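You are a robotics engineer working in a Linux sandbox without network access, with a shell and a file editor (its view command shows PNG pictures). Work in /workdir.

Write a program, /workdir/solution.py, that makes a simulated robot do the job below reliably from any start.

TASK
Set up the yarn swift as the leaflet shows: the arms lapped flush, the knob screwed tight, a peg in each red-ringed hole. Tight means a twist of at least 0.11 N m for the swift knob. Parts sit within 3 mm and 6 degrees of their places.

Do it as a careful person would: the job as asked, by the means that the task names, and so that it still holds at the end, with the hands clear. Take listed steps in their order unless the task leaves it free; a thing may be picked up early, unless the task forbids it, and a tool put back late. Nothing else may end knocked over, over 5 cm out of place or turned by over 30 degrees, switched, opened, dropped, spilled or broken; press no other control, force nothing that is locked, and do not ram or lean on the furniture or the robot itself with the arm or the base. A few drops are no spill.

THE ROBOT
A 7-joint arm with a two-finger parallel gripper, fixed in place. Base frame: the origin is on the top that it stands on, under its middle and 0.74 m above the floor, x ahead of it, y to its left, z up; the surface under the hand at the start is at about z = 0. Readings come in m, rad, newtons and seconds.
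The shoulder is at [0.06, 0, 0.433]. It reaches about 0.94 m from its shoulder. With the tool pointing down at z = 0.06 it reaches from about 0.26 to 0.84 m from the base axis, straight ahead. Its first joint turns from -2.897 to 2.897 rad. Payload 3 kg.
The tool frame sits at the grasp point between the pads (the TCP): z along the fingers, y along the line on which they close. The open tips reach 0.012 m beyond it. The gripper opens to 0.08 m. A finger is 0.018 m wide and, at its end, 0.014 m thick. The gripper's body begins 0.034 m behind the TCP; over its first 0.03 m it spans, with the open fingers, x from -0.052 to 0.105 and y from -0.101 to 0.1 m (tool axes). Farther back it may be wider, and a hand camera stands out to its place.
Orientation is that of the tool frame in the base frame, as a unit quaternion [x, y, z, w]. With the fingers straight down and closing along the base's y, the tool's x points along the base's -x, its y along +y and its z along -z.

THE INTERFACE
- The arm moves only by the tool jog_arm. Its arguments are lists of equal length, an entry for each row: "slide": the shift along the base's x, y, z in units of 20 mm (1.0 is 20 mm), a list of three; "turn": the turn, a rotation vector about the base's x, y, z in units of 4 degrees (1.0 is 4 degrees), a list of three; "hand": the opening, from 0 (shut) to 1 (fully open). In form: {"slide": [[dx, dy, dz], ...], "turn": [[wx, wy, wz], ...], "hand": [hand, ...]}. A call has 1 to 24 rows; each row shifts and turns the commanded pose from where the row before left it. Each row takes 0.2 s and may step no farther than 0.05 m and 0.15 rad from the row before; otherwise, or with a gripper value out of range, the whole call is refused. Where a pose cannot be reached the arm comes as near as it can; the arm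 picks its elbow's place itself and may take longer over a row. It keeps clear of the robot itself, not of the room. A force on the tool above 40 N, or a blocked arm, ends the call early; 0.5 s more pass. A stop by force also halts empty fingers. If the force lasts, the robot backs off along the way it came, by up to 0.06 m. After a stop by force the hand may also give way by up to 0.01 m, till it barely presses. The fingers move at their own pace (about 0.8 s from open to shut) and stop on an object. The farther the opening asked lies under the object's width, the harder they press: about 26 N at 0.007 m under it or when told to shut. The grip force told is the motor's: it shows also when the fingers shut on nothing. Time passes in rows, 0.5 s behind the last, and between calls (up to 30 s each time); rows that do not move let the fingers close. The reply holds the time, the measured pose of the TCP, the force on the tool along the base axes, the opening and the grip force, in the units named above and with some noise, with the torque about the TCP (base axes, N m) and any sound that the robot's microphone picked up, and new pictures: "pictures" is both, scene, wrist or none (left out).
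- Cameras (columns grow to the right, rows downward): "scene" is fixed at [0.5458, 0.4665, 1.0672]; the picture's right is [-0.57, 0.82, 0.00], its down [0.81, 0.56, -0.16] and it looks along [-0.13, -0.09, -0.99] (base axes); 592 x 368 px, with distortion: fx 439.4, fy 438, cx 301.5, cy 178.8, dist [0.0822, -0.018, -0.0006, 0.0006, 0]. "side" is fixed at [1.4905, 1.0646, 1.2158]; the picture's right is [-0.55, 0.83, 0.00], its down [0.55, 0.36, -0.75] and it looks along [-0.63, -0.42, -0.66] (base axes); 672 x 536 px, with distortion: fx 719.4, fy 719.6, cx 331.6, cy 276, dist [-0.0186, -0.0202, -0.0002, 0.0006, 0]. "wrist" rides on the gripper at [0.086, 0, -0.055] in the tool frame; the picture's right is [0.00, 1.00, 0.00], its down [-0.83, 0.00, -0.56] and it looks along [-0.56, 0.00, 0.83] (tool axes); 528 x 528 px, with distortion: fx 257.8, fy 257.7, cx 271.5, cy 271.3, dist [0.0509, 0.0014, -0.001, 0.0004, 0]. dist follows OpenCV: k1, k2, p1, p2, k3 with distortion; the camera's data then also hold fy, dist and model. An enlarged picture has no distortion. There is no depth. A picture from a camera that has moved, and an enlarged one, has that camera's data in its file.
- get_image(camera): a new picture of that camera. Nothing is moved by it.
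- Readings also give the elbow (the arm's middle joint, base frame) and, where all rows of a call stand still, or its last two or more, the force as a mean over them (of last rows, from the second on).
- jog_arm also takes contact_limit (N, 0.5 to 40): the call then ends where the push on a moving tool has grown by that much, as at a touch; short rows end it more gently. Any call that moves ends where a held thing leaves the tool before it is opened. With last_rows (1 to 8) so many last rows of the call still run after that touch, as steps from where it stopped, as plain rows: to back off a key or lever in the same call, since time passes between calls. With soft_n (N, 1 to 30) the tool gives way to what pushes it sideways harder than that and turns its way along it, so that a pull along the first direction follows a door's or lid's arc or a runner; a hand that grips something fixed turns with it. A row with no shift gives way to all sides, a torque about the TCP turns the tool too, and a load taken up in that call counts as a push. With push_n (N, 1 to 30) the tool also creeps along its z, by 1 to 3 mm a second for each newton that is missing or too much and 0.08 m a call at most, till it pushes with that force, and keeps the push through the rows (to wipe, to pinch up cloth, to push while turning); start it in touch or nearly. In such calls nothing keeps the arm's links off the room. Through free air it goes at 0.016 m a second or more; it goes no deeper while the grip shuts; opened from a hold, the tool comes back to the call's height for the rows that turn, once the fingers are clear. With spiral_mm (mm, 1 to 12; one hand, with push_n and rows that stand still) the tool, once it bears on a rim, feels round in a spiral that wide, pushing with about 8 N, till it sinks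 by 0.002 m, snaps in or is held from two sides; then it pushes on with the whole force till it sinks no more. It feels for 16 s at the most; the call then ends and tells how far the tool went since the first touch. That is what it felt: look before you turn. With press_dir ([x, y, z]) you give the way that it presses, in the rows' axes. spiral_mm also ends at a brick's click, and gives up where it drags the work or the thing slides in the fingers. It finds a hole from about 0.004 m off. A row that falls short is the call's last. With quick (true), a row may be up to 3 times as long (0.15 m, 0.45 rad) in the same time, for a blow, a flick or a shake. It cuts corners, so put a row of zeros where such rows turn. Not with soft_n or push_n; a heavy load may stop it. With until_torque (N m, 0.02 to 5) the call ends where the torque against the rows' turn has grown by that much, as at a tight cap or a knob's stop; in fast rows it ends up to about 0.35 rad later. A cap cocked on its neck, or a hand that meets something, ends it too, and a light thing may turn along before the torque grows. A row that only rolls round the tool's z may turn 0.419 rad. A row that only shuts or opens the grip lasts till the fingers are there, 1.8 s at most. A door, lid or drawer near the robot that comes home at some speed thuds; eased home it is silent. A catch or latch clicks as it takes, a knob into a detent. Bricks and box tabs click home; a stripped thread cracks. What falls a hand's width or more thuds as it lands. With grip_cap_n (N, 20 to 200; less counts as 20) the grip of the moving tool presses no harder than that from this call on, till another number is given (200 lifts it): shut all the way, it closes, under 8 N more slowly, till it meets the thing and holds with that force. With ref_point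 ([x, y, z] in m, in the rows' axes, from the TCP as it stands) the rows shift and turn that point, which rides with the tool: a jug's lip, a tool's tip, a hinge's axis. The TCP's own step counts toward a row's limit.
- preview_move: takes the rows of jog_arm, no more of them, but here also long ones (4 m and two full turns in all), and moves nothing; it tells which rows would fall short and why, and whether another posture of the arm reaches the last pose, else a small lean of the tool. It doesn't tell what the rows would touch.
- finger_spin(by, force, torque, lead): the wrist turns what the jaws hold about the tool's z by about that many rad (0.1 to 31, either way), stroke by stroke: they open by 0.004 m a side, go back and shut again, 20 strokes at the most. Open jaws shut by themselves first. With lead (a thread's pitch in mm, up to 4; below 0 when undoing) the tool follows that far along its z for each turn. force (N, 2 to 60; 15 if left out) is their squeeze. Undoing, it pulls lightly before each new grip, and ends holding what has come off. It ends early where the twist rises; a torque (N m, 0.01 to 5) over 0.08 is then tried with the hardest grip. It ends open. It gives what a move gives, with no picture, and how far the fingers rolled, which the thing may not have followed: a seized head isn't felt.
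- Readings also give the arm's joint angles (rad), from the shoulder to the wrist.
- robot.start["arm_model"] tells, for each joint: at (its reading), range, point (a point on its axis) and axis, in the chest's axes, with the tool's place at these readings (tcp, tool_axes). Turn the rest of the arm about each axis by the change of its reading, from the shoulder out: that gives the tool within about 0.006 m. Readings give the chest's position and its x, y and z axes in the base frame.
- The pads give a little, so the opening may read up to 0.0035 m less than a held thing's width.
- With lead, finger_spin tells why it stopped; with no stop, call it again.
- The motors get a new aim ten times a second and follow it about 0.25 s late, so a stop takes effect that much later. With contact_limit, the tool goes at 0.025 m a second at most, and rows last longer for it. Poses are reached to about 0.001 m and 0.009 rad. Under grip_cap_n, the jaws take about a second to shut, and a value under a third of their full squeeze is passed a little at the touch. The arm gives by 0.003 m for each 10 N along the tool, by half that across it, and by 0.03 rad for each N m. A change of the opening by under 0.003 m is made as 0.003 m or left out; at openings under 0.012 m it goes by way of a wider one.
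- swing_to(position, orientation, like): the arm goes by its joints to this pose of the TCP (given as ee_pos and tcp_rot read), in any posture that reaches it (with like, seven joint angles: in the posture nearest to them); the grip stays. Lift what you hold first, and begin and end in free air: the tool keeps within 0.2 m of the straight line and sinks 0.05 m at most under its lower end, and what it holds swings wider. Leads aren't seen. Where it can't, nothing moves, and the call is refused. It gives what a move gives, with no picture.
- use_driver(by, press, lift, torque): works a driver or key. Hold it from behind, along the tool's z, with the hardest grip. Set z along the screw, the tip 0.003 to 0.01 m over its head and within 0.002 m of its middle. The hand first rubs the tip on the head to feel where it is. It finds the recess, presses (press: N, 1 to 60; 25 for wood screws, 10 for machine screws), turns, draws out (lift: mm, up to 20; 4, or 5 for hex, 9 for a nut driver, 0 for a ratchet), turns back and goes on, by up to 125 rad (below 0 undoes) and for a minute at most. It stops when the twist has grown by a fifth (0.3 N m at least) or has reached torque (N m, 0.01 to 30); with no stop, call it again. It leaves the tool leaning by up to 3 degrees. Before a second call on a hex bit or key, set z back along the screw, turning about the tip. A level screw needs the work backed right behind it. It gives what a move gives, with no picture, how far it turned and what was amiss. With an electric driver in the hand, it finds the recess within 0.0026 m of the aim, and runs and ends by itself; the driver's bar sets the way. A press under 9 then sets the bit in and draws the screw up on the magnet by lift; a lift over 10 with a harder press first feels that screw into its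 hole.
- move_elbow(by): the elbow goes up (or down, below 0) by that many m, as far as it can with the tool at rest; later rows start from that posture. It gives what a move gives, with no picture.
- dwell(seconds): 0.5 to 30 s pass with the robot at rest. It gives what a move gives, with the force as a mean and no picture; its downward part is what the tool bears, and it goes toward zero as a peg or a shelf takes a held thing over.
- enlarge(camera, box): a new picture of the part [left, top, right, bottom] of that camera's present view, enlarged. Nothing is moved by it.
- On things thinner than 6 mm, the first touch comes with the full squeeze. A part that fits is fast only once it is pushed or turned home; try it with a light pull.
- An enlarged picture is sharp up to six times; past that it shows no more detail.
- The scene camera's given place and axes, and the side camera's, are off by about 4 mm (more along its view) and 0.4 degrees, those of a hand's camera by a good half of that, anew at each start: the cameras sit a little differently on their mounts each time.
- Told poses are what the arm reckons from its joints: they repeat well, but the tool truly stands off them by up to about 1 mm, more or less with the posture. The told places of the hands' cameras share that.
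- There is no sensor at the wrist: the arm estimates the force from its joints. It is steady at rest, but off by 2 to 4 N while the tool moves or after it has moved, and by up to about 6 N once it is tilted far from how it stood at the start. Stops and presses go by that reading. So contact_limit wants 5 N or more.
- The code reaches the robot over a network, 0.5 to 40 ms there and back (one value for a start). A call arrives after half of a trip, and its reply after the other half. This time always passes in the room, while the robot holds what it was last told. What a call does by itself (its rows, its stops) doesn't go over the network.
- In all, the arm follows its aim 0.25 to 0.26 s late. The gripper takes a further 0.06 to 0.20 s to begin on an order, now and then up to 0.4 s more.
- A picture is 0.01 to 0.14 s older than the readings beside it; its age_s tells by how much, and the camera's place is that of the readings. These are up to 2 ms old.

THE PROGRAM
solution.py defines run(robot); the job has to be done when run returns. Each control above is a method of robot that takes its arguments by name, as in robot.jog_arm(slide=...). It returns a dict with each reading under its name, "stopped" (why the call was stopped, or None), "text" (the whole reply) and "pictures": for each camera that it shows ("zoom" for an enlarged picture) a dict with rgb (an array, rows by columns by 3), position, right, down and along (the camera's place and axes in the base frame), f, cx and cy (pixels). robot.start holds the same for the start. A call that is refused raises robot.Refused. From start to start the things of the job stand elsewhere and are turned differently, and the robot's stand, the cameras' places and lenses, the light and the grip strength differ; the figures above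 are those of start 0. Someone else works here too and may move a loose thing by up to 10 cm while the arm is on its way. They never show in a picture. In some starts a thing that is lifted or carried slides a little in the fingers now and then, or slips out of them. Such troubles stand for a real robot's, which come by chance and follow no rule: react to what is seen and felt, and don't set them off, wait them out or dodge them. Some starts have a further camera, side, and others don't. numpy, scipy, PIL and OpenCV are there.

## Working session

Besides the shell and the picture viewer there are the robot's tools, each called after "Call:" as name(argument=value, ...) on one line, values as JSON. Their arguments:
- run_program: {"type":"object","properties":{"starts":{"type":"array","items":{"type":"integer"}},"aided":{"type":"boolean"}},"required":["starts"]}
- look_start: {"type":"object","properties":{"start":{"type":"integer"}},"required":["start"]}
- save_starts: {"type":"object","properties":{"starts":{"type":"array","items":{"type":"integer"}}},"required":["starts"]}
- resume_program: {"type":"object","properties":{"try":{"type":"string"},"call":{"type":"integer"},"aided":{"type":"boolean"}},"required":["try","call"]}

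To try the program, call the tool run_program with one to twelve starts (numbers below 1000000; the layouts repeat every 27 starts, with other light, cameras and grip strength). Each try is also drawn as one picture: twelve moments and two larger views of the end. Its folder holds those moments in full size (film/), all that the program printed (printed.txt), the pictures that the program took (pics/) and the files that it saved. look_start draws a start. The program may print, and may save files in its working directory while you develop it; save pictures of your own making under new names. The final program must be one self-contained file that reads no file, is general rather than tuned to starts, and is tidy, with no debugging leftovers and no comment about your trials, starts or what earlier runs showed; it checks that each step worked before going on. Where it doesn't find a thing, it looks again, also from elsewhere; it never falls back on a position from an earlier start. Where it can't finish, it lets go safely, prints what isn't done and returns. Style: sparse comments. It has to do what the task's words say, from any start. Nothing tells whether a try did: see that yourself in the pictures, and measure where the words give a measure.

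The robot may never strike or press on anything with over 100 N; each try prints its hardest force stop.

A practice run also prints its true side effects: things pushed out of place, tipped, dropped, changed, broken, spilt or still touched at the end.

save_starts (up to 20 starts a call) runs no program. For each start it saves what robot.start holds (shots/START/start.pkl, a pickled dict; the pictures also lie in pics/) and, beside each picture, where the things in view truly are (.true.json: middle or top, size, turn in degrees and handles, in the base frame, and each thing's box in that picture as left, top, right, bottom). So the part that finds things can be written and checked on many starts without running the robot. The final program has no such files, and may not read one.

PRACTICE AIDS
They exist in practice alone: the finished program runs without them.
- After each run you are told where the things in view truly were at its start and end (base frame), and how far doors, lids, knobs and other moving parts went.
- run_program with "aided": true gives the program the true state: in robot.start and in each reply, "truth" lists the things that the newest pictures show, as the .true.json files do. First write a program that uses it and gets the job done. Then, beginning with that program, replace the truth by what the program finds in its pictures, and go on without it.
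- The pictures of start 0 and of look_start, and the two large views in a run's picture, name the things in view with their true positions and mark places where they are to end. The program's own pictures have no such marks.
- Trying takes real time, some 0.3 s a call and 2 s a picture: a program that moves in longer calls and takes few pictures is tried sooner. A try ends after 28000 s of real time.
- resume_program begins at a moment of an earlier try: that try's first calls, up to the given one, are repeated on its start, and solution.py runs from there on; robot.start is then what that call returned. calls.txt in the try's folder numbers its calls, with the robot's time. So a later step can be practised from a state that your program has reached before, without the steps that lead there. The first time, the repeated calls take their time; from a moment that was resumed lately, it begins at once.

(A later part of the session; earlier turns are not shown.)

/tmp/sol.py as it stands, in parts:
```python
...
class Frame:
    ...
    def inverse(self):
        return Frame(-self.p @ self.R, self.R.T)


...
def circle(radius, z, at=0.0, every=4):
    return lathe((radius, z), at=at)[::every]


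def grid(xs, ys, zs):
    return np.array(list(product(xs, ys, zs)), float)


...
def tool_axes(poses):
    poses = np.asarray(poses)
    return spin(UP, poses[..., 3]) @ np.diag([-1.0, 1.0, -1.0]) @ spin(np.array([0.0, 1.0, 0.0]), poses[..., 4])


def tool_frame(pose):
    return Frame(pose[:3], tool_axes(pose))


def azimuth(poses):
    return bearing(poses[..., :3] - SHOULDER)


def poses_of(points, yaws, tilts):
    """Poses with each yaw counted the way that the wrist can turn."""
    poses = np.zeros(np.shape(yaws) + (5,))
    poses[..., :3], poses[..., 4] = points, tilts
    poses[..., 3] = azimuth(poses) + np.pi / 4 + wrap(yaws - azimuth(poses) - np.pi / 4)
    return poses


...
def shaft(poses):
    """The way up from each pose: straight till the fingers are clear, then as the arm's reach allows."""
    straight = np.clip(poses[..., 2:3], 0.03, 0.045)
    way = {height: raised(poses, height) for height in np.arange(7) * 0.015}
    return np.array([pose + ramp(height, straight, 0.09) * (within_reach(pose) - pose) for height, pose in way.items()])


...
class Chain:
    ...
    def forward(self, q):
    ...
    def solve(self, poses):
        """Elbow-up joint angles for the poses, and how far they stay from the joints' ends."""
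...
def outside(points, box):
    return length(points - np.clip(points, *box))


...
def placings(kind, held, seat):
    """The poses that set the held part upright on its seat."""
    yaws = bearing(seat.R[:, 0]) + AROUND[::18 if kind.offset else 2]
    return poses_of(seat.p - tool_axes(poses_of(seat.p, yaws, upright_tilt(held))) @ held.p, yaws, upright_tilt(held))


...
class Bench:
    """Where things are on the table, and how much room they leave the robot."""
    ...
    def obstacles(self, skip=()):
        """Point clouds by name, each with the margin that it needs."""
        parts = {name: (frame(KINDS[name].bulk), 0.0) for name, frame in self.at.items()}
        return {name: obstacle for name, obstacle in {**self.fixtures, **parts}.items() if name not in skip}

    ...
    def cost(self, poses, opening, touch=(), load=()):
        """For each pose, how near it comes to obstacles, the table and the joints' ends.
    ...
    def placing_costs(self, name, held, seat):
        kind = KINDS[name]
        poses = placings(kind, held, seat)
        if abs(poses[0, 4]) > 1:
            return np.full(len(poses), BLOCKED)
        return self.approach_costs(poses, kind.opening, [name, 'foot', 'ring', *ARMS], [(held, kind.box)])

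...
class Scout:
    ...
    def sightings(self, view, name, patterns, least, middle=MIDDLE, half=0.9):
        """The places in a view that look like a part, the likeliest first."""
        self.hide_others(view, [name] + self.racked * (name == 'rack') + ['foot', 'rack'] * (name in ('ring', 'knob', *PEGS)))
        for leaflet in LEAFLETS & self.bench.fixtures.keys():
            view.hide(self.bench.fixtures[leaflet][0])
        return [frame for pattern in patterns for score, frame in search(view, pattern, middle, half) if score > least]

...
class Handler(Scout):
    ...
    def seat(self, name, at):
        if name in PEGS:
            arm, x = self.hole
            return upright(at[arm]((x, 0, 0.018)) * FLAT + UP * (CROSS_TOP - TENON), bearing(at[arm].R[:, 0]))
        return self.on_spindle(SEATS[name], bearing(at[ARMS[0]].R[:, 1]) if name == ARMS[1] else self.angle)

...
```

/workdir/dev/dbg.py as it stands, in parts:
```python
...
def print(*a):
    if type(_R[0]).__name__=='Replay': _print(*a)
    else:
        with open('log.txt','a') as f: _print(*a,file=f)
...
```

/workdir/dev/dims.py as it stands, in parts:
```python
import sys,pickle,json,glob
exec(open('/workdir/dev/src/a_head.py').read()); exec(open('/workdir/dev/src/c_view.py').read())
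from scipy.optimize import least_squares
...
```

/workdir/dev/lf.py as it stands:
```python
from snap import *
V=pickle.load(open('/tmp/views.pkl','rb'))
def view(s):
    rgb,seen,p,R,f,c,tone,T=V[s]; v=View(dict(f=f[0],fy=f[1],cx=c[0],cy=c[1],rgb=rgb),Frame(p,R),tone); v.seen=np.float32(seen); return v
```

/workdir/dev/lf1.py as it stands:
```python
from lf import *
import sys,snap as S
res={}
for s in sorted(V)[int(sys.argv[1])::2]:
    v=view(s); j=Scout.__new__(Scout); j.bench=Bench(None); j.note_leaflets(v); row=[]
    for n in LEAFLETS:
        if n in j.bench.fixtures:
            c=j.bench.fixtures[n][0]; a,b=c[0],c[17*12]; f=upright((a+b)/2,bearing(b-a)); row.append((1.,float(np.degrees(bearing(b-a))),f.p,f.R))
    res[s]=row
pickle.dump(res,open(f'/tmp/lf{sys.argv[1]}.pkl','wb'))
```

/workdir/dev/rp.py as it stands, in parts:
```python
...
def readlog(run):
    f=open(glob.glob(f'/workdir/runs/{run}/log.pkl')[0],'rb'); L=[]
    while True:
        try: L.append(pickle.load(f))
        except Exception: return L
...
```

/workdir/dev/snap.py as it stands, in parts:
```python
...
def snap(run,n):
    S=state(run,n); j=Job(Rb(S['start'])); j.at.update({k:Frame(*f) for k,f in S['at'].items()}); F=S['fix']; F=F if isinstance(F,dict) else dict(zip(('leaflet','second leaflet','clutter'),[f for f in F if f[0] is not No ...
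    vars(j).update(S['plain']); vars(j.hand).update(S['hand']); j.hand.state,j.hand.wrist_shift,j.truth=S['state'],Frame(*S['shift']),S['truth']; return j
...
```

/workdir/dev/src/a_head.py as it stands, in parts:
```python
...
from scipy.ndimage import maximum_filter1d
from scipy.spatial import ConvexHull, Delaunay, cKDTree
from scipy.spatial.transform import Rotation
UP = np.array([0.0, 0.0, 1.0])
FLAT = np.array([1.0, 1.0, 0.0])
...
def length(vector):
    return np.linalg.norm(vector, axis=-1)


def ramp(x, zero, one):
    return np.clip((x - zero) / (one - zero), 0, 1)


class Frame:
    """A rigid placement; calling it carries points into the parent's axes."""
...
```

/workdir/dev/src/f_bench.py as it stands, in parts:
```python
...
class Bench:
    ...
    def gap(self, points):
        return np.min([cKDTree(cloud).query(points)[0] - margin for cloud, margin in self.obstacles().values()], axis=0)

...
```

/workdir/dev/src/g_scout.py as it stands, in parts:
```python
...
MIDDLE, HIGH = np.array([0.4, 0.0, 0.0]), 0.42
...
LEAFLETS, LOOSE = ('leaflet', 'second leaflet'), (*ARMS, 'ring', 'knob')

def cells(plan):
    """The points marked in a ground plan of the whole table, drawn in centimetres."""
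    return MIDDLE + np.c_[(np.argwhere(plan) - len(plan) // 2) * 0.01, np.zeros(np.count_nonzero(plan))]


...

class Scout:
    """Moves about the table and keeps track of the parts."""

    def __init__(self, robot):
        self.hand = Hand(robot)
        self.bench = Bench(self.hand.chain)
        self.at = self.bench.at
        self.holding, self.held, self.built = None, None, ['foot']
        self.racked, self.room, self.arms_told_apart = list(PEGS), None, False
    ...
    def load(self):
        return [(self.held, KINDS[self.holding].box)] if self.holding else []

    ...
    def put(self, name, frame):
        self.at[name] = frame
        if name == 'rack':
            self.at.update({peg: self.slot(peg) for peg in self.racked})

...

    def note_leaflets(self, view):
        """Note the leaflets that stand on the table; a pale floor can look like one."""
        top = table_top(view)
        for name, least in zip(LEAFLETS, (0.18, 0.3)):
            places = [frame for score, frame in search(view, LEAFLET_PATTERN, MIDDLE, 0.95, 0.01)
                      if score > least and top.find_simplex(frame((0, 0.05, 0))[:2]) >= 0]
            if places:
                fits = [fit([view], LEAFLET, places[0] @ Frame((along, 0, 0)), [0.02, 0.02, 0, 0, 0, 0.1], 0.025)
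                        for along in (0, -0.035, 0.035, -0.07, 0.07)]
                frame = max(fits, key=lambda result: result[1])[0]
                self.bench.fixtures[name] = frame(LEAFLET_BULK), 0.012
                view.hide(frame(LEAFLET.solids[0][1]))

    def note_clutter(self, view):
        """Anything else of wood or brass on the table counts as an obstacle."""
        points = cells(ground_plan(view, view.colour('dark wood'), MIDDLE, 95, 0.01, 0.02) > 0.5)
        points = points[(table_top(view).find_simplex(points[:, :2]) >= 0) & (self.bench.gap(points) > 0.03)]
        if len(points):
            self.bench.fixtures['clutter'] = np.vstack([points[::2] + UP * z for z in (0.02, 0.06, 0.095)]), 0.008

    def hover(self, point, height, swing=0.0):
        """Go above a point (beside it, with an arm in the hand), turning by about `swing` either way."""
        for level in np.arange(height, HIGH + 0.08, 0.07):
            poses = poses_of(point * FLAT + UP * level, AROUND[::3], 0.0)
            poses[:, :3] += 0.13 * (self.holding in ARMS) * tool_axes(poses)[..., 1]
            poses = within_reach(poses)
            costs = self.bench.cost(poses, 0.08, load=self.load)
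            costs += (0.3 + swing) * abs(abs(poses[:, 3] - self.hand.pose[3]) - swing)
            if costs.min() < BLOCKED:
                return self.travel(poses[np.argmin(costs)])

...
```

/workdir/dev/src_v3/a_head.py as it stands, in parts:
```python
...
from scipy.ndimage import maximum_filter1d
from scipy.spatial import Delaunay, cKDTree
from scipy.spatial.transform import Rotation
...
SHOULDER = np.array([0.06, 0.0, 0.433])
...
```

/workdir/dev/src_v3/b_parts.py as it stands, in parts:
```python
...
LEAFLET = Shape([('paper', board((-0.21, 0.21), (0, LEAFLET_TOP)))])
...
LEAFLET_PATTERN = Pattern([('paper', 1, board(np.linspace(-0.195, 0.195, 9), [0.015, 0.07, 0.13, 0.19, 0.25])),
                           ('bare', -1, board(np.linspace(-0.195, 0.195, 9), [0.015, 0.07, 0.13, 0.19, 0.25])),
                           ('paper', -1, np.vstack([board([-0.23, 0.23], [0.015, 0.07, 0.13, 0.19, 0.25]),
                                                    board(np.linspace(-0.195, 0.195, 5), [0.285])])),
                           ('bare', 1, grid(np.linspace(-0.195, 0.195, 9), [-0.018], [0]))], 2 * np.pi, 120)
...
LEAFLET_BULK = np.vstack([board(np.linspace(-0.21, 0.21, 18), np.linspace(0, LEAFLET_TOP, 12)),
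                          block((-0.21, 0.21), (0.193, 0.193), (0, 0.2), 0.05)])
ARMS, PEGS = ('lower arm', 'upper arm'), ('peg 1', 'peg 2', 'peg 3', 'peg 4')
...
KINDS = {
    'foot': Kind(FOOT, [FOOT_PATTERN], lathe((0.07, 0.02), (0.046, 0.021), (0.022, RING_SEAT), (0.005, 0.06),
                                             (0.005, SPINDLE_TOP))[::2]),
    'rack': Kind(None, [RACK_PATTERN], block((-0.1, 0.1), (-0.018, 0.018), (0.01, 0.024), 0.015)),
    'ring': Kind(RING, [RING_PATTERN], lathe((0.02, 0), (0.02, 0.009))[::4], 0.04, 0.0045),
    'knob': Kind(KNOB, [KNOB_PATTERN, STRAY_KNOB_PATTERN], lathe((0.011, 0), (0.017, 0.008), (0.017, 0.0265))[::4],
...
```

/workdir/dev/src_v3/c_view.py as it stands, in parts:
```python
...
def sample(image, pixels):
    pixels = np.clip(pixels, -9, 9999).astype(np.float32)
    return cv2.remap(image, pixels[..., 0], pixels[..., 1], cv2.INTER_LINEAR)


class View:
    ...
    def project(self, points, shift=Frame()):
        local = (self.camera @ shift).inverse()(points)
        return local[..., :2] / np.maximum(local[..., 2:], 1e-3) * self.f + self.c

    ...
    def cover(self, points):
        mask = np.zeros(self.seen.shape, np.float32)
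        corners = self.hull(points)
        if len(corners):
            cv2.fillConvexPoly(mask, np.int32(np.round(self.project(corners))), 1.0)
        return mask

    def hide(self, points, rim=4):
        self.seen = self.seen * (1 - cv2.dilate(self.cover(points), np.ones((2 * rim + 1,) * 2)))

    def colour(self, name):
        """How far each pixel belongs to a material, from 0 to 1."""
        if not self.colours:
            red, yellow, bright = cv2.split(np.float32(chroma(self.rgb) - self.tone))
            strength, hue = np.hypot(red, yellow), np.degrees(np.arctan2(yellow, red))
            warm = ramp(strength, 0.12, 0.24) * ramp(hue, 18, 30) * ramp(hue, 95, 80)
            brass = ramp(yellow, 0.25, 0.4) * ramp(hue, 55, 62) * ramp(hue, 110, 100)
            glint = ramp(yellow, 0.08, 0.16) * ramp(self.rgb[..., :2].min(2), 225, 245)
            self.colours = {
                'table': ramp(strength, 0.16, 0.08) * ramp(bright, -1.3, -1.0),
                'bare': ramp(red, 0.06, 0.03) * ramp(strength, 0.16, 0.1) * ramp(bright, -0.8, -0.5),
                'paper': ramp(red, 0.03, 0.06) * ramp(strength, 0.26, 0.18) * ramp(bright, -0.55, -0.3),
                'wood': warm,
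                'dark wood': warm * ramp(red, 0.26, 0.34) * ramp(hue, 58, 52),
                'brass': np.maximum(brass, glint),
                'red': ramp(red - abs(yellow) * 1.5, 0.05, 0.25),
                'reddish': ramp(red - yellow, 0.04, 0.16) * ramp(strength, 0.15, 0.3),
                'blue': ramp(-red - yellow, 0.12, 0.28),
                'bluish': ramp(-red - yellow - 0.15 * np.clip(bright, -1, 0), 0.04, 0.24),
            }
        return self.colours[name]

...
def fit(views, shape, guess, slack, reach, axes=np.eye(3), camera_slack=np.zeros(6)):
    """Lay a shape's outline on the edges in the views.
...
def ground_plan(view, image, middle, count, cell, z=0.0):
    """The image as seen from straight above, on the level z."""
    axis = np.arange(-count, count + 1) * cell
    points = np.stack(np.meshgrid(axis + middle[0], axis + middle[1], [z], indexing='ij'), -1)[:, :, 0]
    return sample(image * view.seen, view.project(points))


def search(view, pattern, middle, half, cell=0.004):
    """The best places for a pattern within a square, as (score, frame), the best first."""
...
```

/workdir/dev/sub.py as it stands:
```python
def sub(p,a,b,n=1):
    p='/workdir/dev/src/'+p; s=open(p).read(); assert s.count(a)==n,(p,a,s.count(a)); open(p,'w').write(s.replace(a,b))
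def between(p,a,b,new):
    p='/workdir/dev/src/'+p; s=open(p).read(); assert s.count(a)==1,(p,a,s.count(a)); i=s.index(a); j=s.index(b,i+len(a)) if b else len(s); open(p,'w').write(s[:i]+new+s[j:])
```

View /workdir/view/r.png

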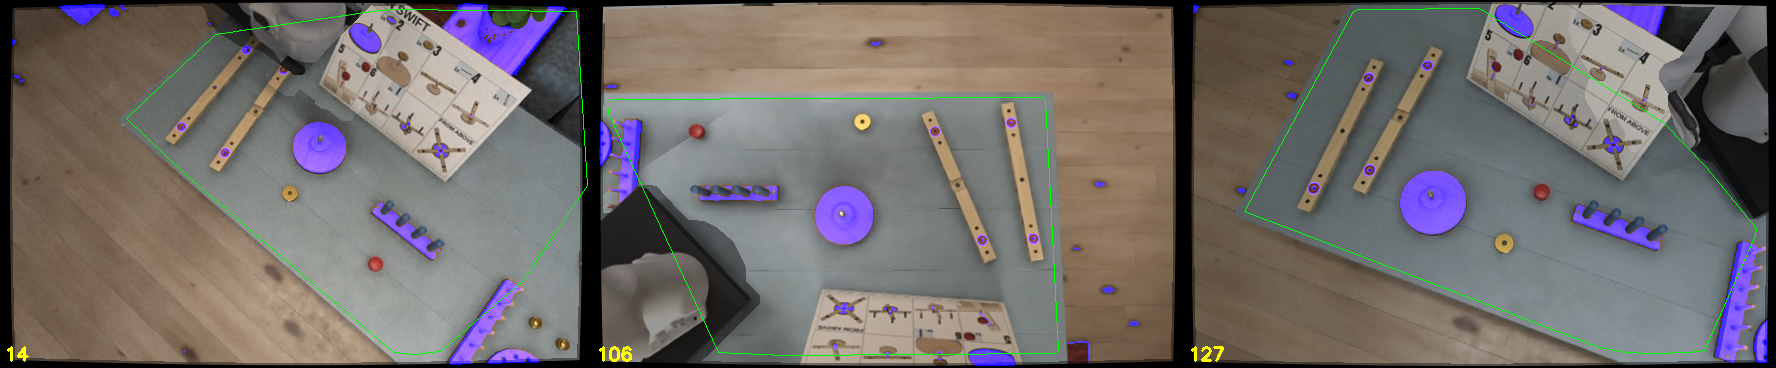

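```bash
cd /workdir/dev; cat > p.py <<'E'
from sub import *
between('g_scout.py','\ndef cells(plan):','class Scout:','\n')
sub('a_head.py','import ConvexHull, Delaunay, cKDTree','import Delaunay, cKDTree')
between('g_scout.py','    def note_leaflets(self, view):','    def hover(','''    def note_leaflets(self, view):
        """Note where leaflets stand; their print tells them from a pale floor."""
        def printed(frame):
            sheet = cv2.erode(view.cover(frame(LEAFLET.solids[0][1])) * view.seen, np.ones((9, 9)))
            return ramp((view.colour('ink') * sheet).sum() / (1 + sheet.sum()), 0.03, 0.09)

        for name, least in zip(LEAFLETS, (0.18, 0.35)):
            score, place = max(((score * printed(frame), frame) for score, frame in search(view, LEAFLET_PATTERN, MIDDLE, 0.95, 0.01)),
                               key=lambda sighting: sighting[0])
            if score > least:
                frame = max((fit([view], LEAFLET, place @ Frame((along, 0, 0)), [0.02, 0.02, 0, 0, 0, 0.1], 0.025)
                             for along in (0, -0.035, 0.035, -0.07, 0.07)), key=lambda result: result[1])[0]
                self.bench.fixtures[name] = frame(LEAFLET_BULK), 0.012
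                view.hide(frame(LEAFLET.solids[0][1]))

    def note_clutter(self, view):
        """Anything else of wood that stands on the table counts as an obstacle."""
        count, cell = 95, 0.01
        table = np.uint8(ground_plan(view, view.colour('table'), MIDDLE, count, cell) > 0.5)
        _, patches, sizes, _ = cv2.connectedComponentsWithStats(cv2.erode(table, np.ones((3, 3))))
        apart = cell * cv2.distanceTransform(np.uint8(patches != 1 + np.argmax(sizes[1:, 4])), cv2.DIST_L2, 3)
        wood = ground_plan(view, view.colour('dark wood'), MIDDLE, count, cell, 0.02) > 0.5
        _, things, sizes, _ = cv2.connectedComponentsWithStats(np.uint8(wood))
        wood &= np.isin(things, things[apart < 0.04]) & (sizes[things, 4] > 15) & (apart < 0.15)
        points = MIDDLE + np.c_[(np.argwhere(wood) - count) * cell, np.zeros(wood.sum())]
        points = points[self.bench.gap(points) > 0.03]
        if len(points):
            self.bench.fixtures['clutter'] = np.vstack([points[::2] + UP * z for z in (0.02, 0.06, 0.095)]), 0.008

''')
sub('c_view.py','''                'wood': warm,
''','''                'ink': cv2.morphologyEx(bright, cv2.MORPH_BLACKHAT, np.ones((5, 5))) > 0.1,
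                'wood': warm,
''')
E
python3 p.py; sed -n 1,14p src/g_scout.py; (timeout 560 python3 lf1.py 0 & timeout 560 python3 lf1.py 1; wait); cat > q.py <<'E'
from lf import *
import cv2,sys
res={**pickle.load(open('/tmp/lf0.pkl','rb')),**pickle.load(open('/tmp/lf1.pkl','rb'))}
runs=pickle.load(open('/tmp/layouts.pkl','rb')); racks={L:snap(r,n).at for L,(r,n,_) in runs.items()}
for s in sorted(V):
    v=view(s); at=racks[s%27]; rack=at['rack']; ax=rack.R[:,0]*np.sign(rack.R[:,0]@(rack.p-at['foot'].p))
    ref=[res[t][0] for t in res if t%27==s%27 and t<200 and res[t]][0]; lf=Frame(ref[2],ref[3]); lat=np.cross(UP,ax); lat*=np.sign(lat@(rack.p-lf.p))
    if len(res[s])!=1 or length(res[s][0][2]-lf.p)>.03: print('leaflet',s,[r[2] for r in res[s]],lf.p)
    canes=np.array([rack.p+.26*ax+d*lat for d in np.linspace(-.035,.155,6)]); vis=sample(v.seen,v.project(canes+UP*.02)[None])[0]>.99
    j=Scout.__new__(Scout); j.bench=Bench(None); j.bench.at.update({k:at[k] for k in ('rack',*PEGS)}); j.bench.fixtures['leaflet']=lf(LEAFLET_BULK),.012; v.hide(lf(LEAFLET.solids[0][1])); j.note_clutter(v)
    p=j.bench.fixtures['clutter'][0]; p=p[p[:,2]<.03]*FLAT; d=cKDTree(p).query(canes)[0][vis]
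    off=((p-rack.p)@lat>.27)|((p-rack.p)@ax<-.95)
    if len(d) and d.max()>.022 or off.any() or vis.sum()<4: print(s,d.max(initial=0).round(3),off.sum(),vis.sum(),end=' | ')
E
python3 q.py
```

```text
# ---------------------------------------------------------------- finding things

MIDDLE, HIGH = np.array([0.4, 0.0, 0.0]), 0.42
PARKS = poses_of(SHOULDER * FLAT + UP * HIGH + 0.4 * spin(UP, np.linspace(-1.5, 1.5, 7))[..., 0],
                 np.linspace(-1.5, 1.5, 7), 0.0)
ON_TABLE = np.array([0.02, 0.02, 0, 0, 0, 0.2])
LEAFLETS, LOOSE = ('leaflet', 'second leaflet'), (*ARMS, 'ring', 'knob')


class Scout:
    """Moves about the table and keeps track of the parts."""

0 0.006 0 3 | 5 0.01 6 6 | 9 0.0 0 0 | 36 0.0 0 0 | 48 0.01 14 6 | leaflet 120 [array([0.39 , 0.188, 0.   ])] [0.378 0.217 0.   ]
leaflet 132 [array([ 0.379, -0.132,  0.   ]), array([1.014, 0.037, 0.   ])] [ 0.379 -0.132  0.   ]
leaflet 1000 [array([0.408, 0.594, 0.   ])] [0.367 0.252 0.   ]
1001 0.005 0 1 | leaflet 1002 [array([0.941, 0.726, 0.   ])] [0.412 0.205 0.   ]
1004 0.005 0 1 | 1008 0.0 0 0 | leaflet 1011 [array([0.377, 0.194, 0.   ]), array([0.71 , 0.726, 0.   ])] [0.378 0.217 0.   ]
leaflet 1015 [] [ 0.434 -0.248  0.   ]
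1017 0.0 0 0 | 
```

```bash
cd /workdir/dev; sed -i 's/zip(LEAFLETS, (0.18, 0.35))/zip(LEAFLETS, (0.18, 0.3))/' src/g_scout.py; cat > q2.py <<'E'
from lf import *
import cv2
ims=[]
for s in (5,48,1004):
    v=view(s); im=np.uint8(v.rgb[...,::-1]*(.6+.4*v.seen[...,None])).copy()
    j=Scout.__new__(Scout); j.bench=Bench(None); j.note_leaflets(v); j.note_clutter(v); p=j.bench.fixtures['clutter'][0]
    for u in v.project(p[p[:,2]<.03]): cv2.circle(im,tuple(np.int32(u)),1,(255,0,0),-1)
    cv2.putText(im,f'{s}',(4,360),0,.6,(0,255,255),2); ims.append(im)
rp.grid(ims)
E
python3 q2.py
```

```text
(no output)
```

View /workdir/view/r.png

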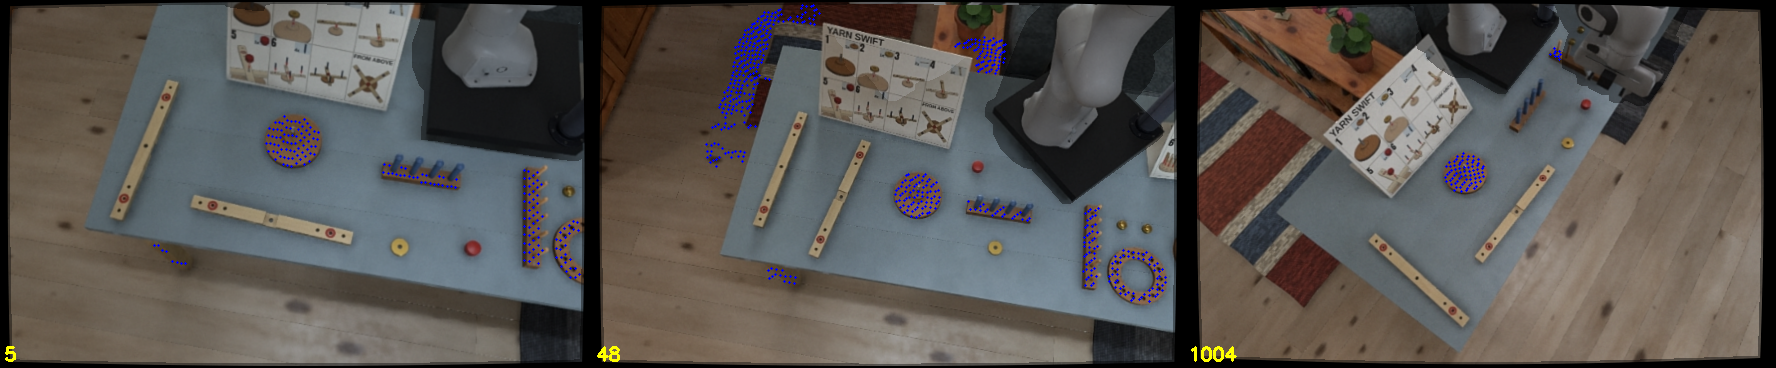

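```bash
cd /workdir/dev; cat > p.py <<'E'
from sub import *
between('g_scout.py','''        table = np.uint8(ground_plan(view, view.colour('table')''','        points = points[self.bench.gap(points) > 0.03]','''        table = cv2.erode(np.uint8(ground_plan(view, view.colour('table'), MIDDLE, count, cell) > 0.5), np.ones((3, 3)))
        _, patches, sizes, _ = cv2.connectedComponentsWithStats(cv2.morphologyEx(table, cv2.MORPH_CLOSE, np.ones((9, 9))))
        top = cv2.fillConvexPoly(0 * table, cv2.convexHull(cv2.findNonZero(np.uint8(patches == 1 + np.argmax(sizes[1:, 4])))), 1)
        wood = ground_plan(view, view.colour('dark wood'), MIDDLE, count, cell, 0.02) > 0.5
        things = cv2.connectedComponents(np.uint8(wood))[1]
        wood &= (np.bincount(things.ravel(), top.ravel())[things] > 4) & (cv2.dilate(top, np.ones((21, 21))) > 0)
        points = MIDDLE + np.c_[(np.argwhere(wood) - count) * cell, np.zeros(wood.sum())]
''')
E
python3 p.py; sed -i "s/ or vis.sum()<4//; s/off=((p-rack.p)@lat>.27)|((p-rack.p)@ax<-.95)/off=(((p-rack.p)@lat>.24)|((p-rack.p)@ax<.15))\&((p-rack.p)@lat>-.3)\&(length(p-at['foot'].p)>.2)/" q.py; python3 q.py; grep -A40 "mount\['upper" ../runs/045_start130/log.txt | cut -c1-190 | head -64
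```

```text
1 0.008 13 6 | 2 0.009 3 6 | 3 0.007 10 6 | 4 0.01 3 6 | 5 0.01 6 6 | 6 0.007 6 6 | 9 0.0 10 0 | 10 0.01 8 6 | 11 0.009 7 6 | 12 0.009 11 6 | 13 0.009 3 6 | 14 0.01 2 6 | 15 0.009 5 6 | 16 0.009 9 6 | 21 0.01 3 5 | 23 0.011 10 6 | 24 0.01 3 6 | 25 0.009 3 5 | 26 0.011 9 6 | 27 0.006 8 6 | 28 0.009 6 6 | 29 0.009 6 6 | 31 0.01 6 6 | 32 0.01 4 6 | 33 0.01 3 6 | 34 0.009 7 6 | 35 0.009 7 6 | 36 0.0 3 0 | 38 0.009 7 6 | 39 0.008 6 6 | 48 0.01 7 6 | 100 0.007 9 6 | 101 0.01 7 6 | 102 0.01 8 5 | 103 0.009 12 6 | 104 0.011 2 6 | 105 0.01 10 6 | 106 0.009 3 5 | 108 0.01 9 6 | 109 0.007 6 6 | 110 0.007 3 6 | 111 0.009 9 6 | 112 0.006 8 6 | 113 0.006 6 6 | 114 0.009 7 6 | 115 0.009 10 6 | 117 0.008 3 4 | 118 0.01 12 6 | 119 0.007 5 6 | leaflet 120 [array([0.39 , 0.188, 0.   ])] [0.378 0.217 0.   ]
120 0.009 11 6 | 122 0.01 3 6 | 123 0.007 3 6 | 124 0.009 3 6 | 125 0.01 3 6 | 126 0.01 6 6 | 127 0.008 6 6 | 128 0.01 10 6 | 129 0.011 3 6 | 130 0.005 2 6 | 131 0.011 6 6 | leaflet 132 [array([ 0.379, -0.132,  0.   ]), array([1.014, 0.037, 0.   ])] [ 0.379 -0.132  0.   ]
132 0.006 10 6 | 133 0.01 5 4 | 135 0.01 6 6 | leaflet 1000 [array([0.408, 0.594, 0.   ])] [0.367 0.252 0.   ]
1000 0.008 6 6 | 1001 0.005 9 1 | leaflet 1002 [array([0.941, 0.726, 0.   ])] [0.412 0.205 0.   ]
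1002 0.009 7 6 | 1003 0.006 3 6 | 1004 0.005 5 1 | 1005 0.013 18 6 | 1007 0.004 9 6 | 1008 0.0 6 0 | 1009 0.011 6 6 | 1010 0.009 7 6 | leaflet 1011 [array([0.377, 0.194, 0.   ]), array([0.71 , 0.726, 0.   ])] [0.378 0.217 0.   ]
1011 0.011 15 6 | 1012 0.009 14 6 | 1013 0.01 6 6 | 1014 0.007 8 6 | leaflet 1015 [] [ 0.434 -0.248  0.   ]
1015 0.01 10 6 | 1016 0.01 6 6 | 1017 0.0 6 0 | 1019 0.01 2 6 | 1020 0.01 7 6 | > mount['upper arm'] #129 t177.3
 > pick['upper arm'] #129 t177.3
  plan upper arm 3.2 [ 0.7891  0.2461  0.0143 -1.5446  0.    ] cpu 0.7
  locate['upper arm'] #138 -> True [787.3 278.6   0. ] y91.2 t[0. 0.] truth [0.787, 0.279, 0.009] y-89.0 t180 q[0.93, 0.97, 0.97] pose [ 0.7885  0.2459  0.1047 -1.5453 -0.    ] q3 -0.026
  locate['upper arm'] #142 -> True [787.3 278.2   0. ] y91.2 t[0. 0.] truth [0.787, 0.279, 0.009] y-89.0 t180 q[0.85, 0.92, 0.92] pose [ 0.7881  0.2458  0.044  -1.5453 -0.    ] q3 -0.028
 > insert[] #149 t205.1
  measure_held[] #158 -> True [32.8 -0.1 17.8] up [ 2.5 -0. ] q[0.97] pose [ 0.3572  0.2252  0.1301 -0.7877 -0.0018] q3 0.002
 > put_down[] #158 t215.1
   #168 t240.1 jog_arm [0.5714, 0.2335, 0.0175] F [0.6, -1.8, 0.5] op 0.0298 stopped in row 24: the force on the tool changed by as much as was asked; the commanded po []  
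  > release[] #168 t240.1
> mount['upper arm'] #171 t244.7
 > pick['upper arm'] #171 t244.7
  plan upper arm 2.3 [0.5715 0.2334 0.0143 3.6677 0.    ] cpu 0.7
  locate['upper arm'] #175 -> True [600.6 250.5   0. ] y-149.8 t[-0.  0.] truth [0.601, 0.25, 0.009] y-150.0 t180 q[0.96, 0.99, 0.99] pose [0.5712 0.2337 0.1045 3.6655 0.0014] q3 0.026
  locate['upper arm'] #179 -> True [600.8 250.5   0. ] y-149.8 t[-0.  0.] truth [0.601, 0.25, 0.009] y-150.0 t180 q[0.92, 0.96, 0.96] pose [ 0.5723  0.2343  0.0447  3.6655 -0.0049] q3 0.03
 > insert[] #184 t263.6
  measure_held[] #192 -> True [31.6 -0.1 18.9] up [ 3.2 -0. ] q[0.96] pose [0.3098 0.2729 0.1303 2.3531 0.0045] q3 -0.01
 > put_down[] #192 t271.9
   #198 t288.3 jog_arm [0.5469, 0.2338, 0.0165] F [-0.1, -0.4, -0.1] op 0.0298 stopped in row 24: the force on the tool changed by as much as was asked; the commanded po []  
  > release[] #198 t288.3
> mount['upper arm'] #201 t293.1
 > pick['upper arm'] #201 t293.1
  plan upper arm 2.3 [0.5465 0.2334 0.0143 3.6688 0.    ] cpu 0.8
  locate['upper arm'] #205 -> True [575.6 250.4   0. ] y-149.7 t[-0.  0.] truth [0.576, 0.25, 0.009] y-150.0 t180 q[0.97, 0.97, 0.97] pose [ 0.547   0.2335  0.1044  3.6674 -0.0039] q3 -0.005
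  locate['upper arm'] #209 -> True [575.5 250.5   0. ] y-149.7 t[-0.  0.] truth [0.576, 0.25, 0.009] y-150.0 t180 q[0.94, 0.98, 0.98] pose [ 0.5469  0.2344  0.044   3.6674 -0.0039] q3 0.005
 > insert[] #215 t312.7
  measure_held[] #224 -> True [32.9 -0.1 14.8] up [-0.4 -0. ] q[0.94] pose [ 0.3096  0.2736  0.1303  2.3513 -0.004 ] q3 0.024
 > put_down[] #224 t322.2
   #231 t339.5 jog_arm [0.5464, 0.2339, 0.0142] F [-0.1, -0.7, 0.0] op 0.0298 stopped in row 24: the force on the tool changed by as much as was asked; the commanded po []  
  > release[] #231 t339.5
> mount['upper arm'] #234 t344.1
 > pick['upper arm'] #234 t344.1
  plan upper arm 2.3 [0.5465 0.2334 0.0143 3.6674 0.    ] cpu 0.8
  locate['upper arm'] #238 -> True [575.4 250.8   0. ] y-149.9 t[-0.  0.] truth [0.576, 0.251, 0.009] y-150.0 t180 q[0.96, 0.97, 0.97] pose [0.547  0.2332 0.1041 3.6655 0.0048] q3 -0.005
  locate['upper arm'] #242 -> True [575.3 250.8   0. ] y-149.9 t[-0.  0.] truth [0.576, 0.251, 0.009] y-150.0 t180 q[0.92, 0.97, 0.97] pose [0.5466 0.234  0.0449 3.6674 0.0005] q3 0.01
 > insert[] #247 t362.6
  measure_held[] #255 -> True [32.4 -0.1 15.1] up [-0.3  0. ] q[0.94] pose [0.3101 0.2735 0.131  2.3531 0.006 ] q3 -0.005
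  measure_held[] #259 -> True [32.4 -0.1 15.1] up [-0.3  0. ] q[0.99] pose [ 0.3106  0.2725  0.1108  2.3531 -0.0034] q3 0.012
  measure_foot[] #260 -> True [332.9 249.6   0. ] y-0.0 t[0. 0.] truth [0.333, 0.249, 0.041] y135.0 t0 q[1.0]
  measure_cross['lower arm'] #261 -> True [332.6 250.9  47.6] y45.2 t[ 0.3 -0.5] truth [0.332, 0.25, 0.058] y-135.0 t0 q[0.97]
   #265 t380.8 jog_arm [0.3097, 0.2725, 0.0719] F [0.6, 0.0, -1.4] op 0.0298 stopped in row 10: the force on the tool changed by as much as was asked; the commanded po []  
   #266 t382.1 jog_arm [0.3101, 0.2727, 0.0634] F [0.6, 1.1, -0.9] op 0.0298 stopped in row 4: the force on the tool changed by as much as was asked; the commanded pos []  
  > release[] #266 t382.1
 leave[] #272 ->  q[0.99] fit [332.6 250.   49.1] y135.2 t[0.  0.4]
> screw_on[] #272 t387.5
 > pick['knob'] #272 t387.5
  plan knob 5.4 [0.3839 0.4035 0.0203 2.2689 0.1   ] cpu 1.9
  locate['knob'] #279 -> True [382.5 400.3   0. ] y13.1 t[0. 0.] truth [0.383, 0.4, 0.014] y-58.0 t0 q[0.98, 0.98] pose [0.3837 0.4036 0.1108 2.2691 0.0977] q3 -0.005
  locate['knob'] #282 -> True [382.6 400.4   0. ] y13.6 t[0. 0.] truth [0.383, 0.4, 0.014] y-58.0 t0 q[0.97, 0.97] pose [0.3818 0.4001 0.0493 2.2691 0.0977] q3 -0.035
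 > insert[] #287 t410.9
  measure_held[] #293 -> True [-1.1  0.  19.5] up [ 5.5 -0. ] q[0.8] pose [0.3326 0.2503 0.1161 2.1822 0.0913] q3 -0.077
  measure_foot[] #294 -> True [332.7 249.6   0. ] y-0.0 t[0. 0.] truth [0.333, 0.249, 0.041] y135.0 t0 q[1.0]
   #298 t421.8 jog_arm [0.3321, 0.2505, 0.0952] F [0.0, -1.1, -0.2] op 0.0332 stopped in row 5: the force on the tool changed by as much as was asked; the commanded pos []  
   #304 t491.3 finger_spin [0.3328, 0.2494, 0.0912] F [1.1, 0.1, -0.6] op 0.0508 None [] 19.722 
   #305 t552.8 finger_spin [0.3328, 0.2489, 0.0875] F [2.4, -2.2, -0.5] op 0.0506 None [] 15.708 
   #306 t577.0 finger_spin [0.3328, 0.2489, 0.0864] F [0.2, -0.3, 0.4] op 0.0504 the twist at the wrist rose to the torque asked for [] 1.937 
> mount['peg 1', 'peg 2', 'peg 3', 'peg 4'] #309 t581.6
 > pick['peg 4'] #309 t581.6
  plan peg 4 18.6 [0.2097 0.3012 0.0777 0.1745 0.5   ] cpu 2.4
  locate['peg 4'] #316 -> True [207.6 300.5   9. ] y0.2 t[0. 0.] truth [0.207, 0.3, 0.057] y180.0 t0 q[0.79, 0.57, 0.79, 0.79, 0.2, 0.16, 0.79, 0.14, 0.21] pose [0.2097 0.302  0.1676 0.171  
  locate['peg 4'] #319 -> True [207.7 300.4   9. ] y0.4 t[0. 0.] truth [0.207, 0.3, 0.057] y180.0 t0 q[0.72, 0.59, 0.72, 0.73, 0.22, 0.18, 0.73, 0.17, 0.21] pose [0.2101 0.3003 0.1232 0.1808
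 > insert[] #324 t608.0
  measure_held[] #332 -> True [-31.6   0.   62.7] up [27.6  0. ] q[0.98] pose [0.2359 0.1536 0.1536 0.7849 0.4969] q3 -0.091
  measure_cross['lower arm'] #334 -> True [333.2 249.7  47.9] y44.4 t[ 0.9 -0.1] truth [0.333, 0.249, 0.058] y-136.0 t0 q[0.97]
```

```bash
cd /workdir/dev; cat > lf4.py <<'E'
from lf import *
import sys
for s in sorted(V):
    v=view(s); j=Scout.__new__(Scout); j.bench=Bench(None); j.at=j.bench.at; j.racked=list(PEGS); j.holding=None; j.note_leaflets(v)
    for name in ('foot', 'rack', *LOOSE):
        for frame in j.sightings(v, name, KINDS[name].patterns[:1], 0.45 if name in ARMS else 0.72)[:1]: j.put(name, frame)
    if len(j.at)<10 or 'leaflet' not in j.bench.fixtures: print(s,'missing',[n for n in ('foot','rack',*LOOSE) if n not in j.at],flush=True); continue
    j.note_clutter(v)
    if 'clutter' not in j.bench.fixtures: continue
    rack=j.at['rack']; ax=rack.R[:,0]*np.sign(rack.R[:,0]@(rack.p-j.at['foot'].p)); lat=np.cross(UP,ax); lat*=np.sign(lat@(rack.p-j.bench.fixtures['leaflet'][0].mean(0)))
    p=j.bench.fixtures['clutter'][0]; p=p[p[:,2]<.03]*FLAT; off=(((p-rack.p)@lat>.26)|((p-rack.p)@ax<.15))&((p-rack.p)@lat>-.3)
    if off.any(): print(s,'phantom',off.sum(),((p[off]-rack.p)@np.c_[ax,lat]).mean(0),flush=True)
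print('done')
E
(nohup python3 lf4.py > /tmp/lf4.txt 2>&1 &); cat > q.py <<'E'
from snap import *
for n in (158,192,224):
    j=snap('045_start130',n); b=j.bench; name='upper arm'; K=KINDS[name]; seat=j.seat(name,j.at); P=placings(K,j.held,seat)
    print(n,b.placing_costs(name,j.held,seat),j.held.p)
    for p in P:
        S=shaft(p); print(p,b.cost(S,K.opening,[name,'foot','ring',*ARMS],[(j.held,K.box)]).round(),b.chain.solve(S)[1])
        f=tool_frame(p)@j.held
        print({k:round(outside(f.inverse()(c),K.box).min()-m,4) for k,(c,m) in b.obstacles(['foot','ring',*ARMS]).items() if outside(f.inverse()(c),K.box).min()<.05})
print({n:(c.min(0),c.max(0)) for n,(c,m) in b.fixtures.items()})
E
python3 q.py; grep plan_cross ../runs/045_start130/log.txt
```

```text
158 [1004.523 1004.523] [ 0.033 -0.     0.018]
[0.309 0.273 0.065 2.356 0.044] [1004. 1004.    0.    0.    0.    0.    0.] [-1.    -1.     0.373  0.327  0.291  0.266  0.249]
{'leaflet': np.float64(0.0336), 'rack': np.float64(0.0251), 'peg 4': np.float64(0.029)}
[ 0.357  0.226  0.065 -0.785  0.044] [1004. 1004.    0.    0.    0.    0.    0.] [-1.    -1.     0.375  0.331  0.299  0.276  0.26 ]
{'leaflet': np.float64(0.0336), 'rack': np.float64(0.0251), 'peg 4': np.float64(0.029)}
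192 [1004.676 1004.676] [ 0.032 -0.     0.019]
[0.31  0.273 0.066 2.356 0.056] [1004. 1004.    0.    0.    0.    0.    0.] [-1.    -1.     0.379  0.334  0.297  0.271  0.252]
{'leaflet': np.float64(0.0337), 'rack': np.float64(0.0251), 'peg 4': np.float64(0.0288)}
[ 0.356  0.227  0.066 -0.785  0.056] [1004.    0.    0.    0.    0.    0.    0.] [-1.     0.428  0.38   0.338  0.305  0.28   0.263]
{'leaflet': np.float64(0.0337), 'rack': np.float64(0.0251), 'peg 4': np.float64(0.0288)}
224 [1005.843 1005.84 ] [ 0.033 -0.     0.015]
[ 0.31   0.273  0.064  2.356 -0.006] [   2.    0. 1004.    0.    0.    0.    0.] [ 0.351  0.329 -1.     0.292  0.271  0.255  0.243]
{'leaflet': np.float64(0.0336), 'rack': np.float64(0.0251), 'peg 4': np.float64(0.029)}
[ 0.356  0.227  0.064 -0.785 -0.006] [   2.    0. 1004.    0.    0.    0.    0.] [ 0.359  0.337 -1.     0.299  0.279  0.264  0.251]
{'leaflet': np.float64(0.0336), 'rack': np.float64(0.0251), 'peg 4': np.float64(0.029)}
{'stand': (array([-0.19, -0.13,  0.07]), array([0.15, 0.21, 0.7 ])), 'base': (array([-0.03, -0.09,  0.13]), array([0.15, 0.09, 0.22])), 'leaflet': (array([ 0.232, -0.113,  0.   ]), array([0.653, 0.082, 0.265])), 'clutter': (array([-0.47,  0.25,  0.02]), array([-0.1  ,  0.48 ,  0.095]))}
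 plan_cross[] #87 ->  45
```

```bash
cd /workdir/dev; cat > q.py <<'E'
from snap import *
import glob
j=snap('045_start130',158); ch=j.bench.chain
def solve(self,poses,w,n=9,lam=1e-4):
    around = azimuth(poses)
    q = np.tile([0.0, 0.5, 0.0, 1.9, 0.0, 0.7, 0.0], (len(poses), 1))
    q[:, 0], q[:, 6] = around, around - poses[:, 3]
    wanted, ease = tool_axes(poses), np.array([1,1,w[0],1,w[1],1,1])
    for _ in range(n):
        points, axes, p, R = self.forward(q)
        error = np.hstack([poses[:, :3] - p, 0.3 * Rotation.from_matrix(wanted @ R.transpose(0, 2, 1)).as_rotvec()])
        slope = np.concatenate([np.cross(axes, p[:, None] - points), 0.3 * axes], 2)*ease[:,None]
        step = ease*np.linalg.solve(slope @ slope.transpose(0, 2, 1) + lam * np.eye(7), slope @ error[..., None])[..., 0]
        q += step / np.maximum(1, abs(step).max(1, keepdims=True) / 0.6)
    spare = np.minimum(q - self.range[:, 0], self.range[:, 1] - q).min(1)
    return q, np.where(length(error) < 0.001, np.minimum(spare, q[:, 3] - 0.55), -1)
rng=np.random.default_rng(0); N=4000
r=rng.uniform(.28,.7,N); az=rng.uniform(-1.5,1.5,N); P=poses_of(SHOULDER*FLAT+np.c_[r*np.cos(az),r*np.sin(az),rng.uniform(.015,.2,N)],rng.uniform(0,7,N),rng.uniform(-.5,.5,N)*rng.choice([.1,1],N))
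# recorded
Q=[];PP=[]
for d in sorted(glob.glob('/workdir/runs/04[05]*/log.pkl')):
    for name,kw,x in rp.readlog(d.split('/')[3]):
        if 'joint angles' in x and 'tcp_rot' in x:
            j.hand.state=x; PP.append(j.hand.pose); Q.append(x['joint angles'])
PP,Q=np.array(PP),np.array(Q); pickle.dump((PP,Q),open('/tmp/pq.pkl','wb'))
tl=abs(PP[:,4])>.15
print(len(Q),tl.sum(),np.percentile(abs(Q[:,2]),[50,90,99,100]),np.percentile(abs(Q[:,4]),[50,90,99,100]))
for w in ((0,1),(.1,1),(.2,1),(.3,1),(.5,1),(1,1)):
    q,sp=solve(ch,P,w); q2,sp2=solve(ch,PP,w); e=abs(q2-Q).max(1)
    print(w,'nonconv',(sp==-1).sum(),'blocked',(sp<.02).sum(),'q3',np.percentile(abs(q[:,2]),[50,99]),'| rec blocked',(sp2<.02).sum(),'err',np.percentile(e,[50,90,99]),'tilted',np.percentile(e[tl],[50,90,99]))
E
python3 q.py; cat /tmp/lf4.txt
```

```text
7447 1072 [0.019 0.079 0.347 0.785] [0.024 0.316 1.522 2.016]
(0, 1) nonconv 70 blocked 589 q3 [0. 0.] | rec blocked 60 err [0.028 0.112 0.621] tilted [0.039 0.274 1.293]
(0.1, 1) nonconv 5 blocked 526 q3 [0.002 0.127] | rec blocked 42 err [0.028 0.105 0.598] tilted [0.034 0.26  0.736]
(0.2, 1) nonconv 5 blocked 520 q3 [0.008 0.322] | rec blocked 42 err [0.027 0.101 0.625] tilted [0.032 0.238 0.958]
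(0.3, 1) nonconv 5 blocked 522 q3 [0.014 0.477] | rec blocked 42 err [0.028 0.106 0.67 ] tilted [0.051 0.251 1.007]
(0.5, 1) nonconv 4 blocked 501 q3 [0.023 0.692] | rec blocked 43 err [0.03  0.117 0.767] tilted [0.076 0.486 1.199]
(1, 1) nonconv 2 blocked 481 q3 [0.035 0.773] | rec blocked 48 err [0.031 0.153 0.941] tilted [0.136 0.834 1.427]
2 missing ['rack']
4 phantom 3 [-0.782 -0.146]
9 missing ['rack']
```

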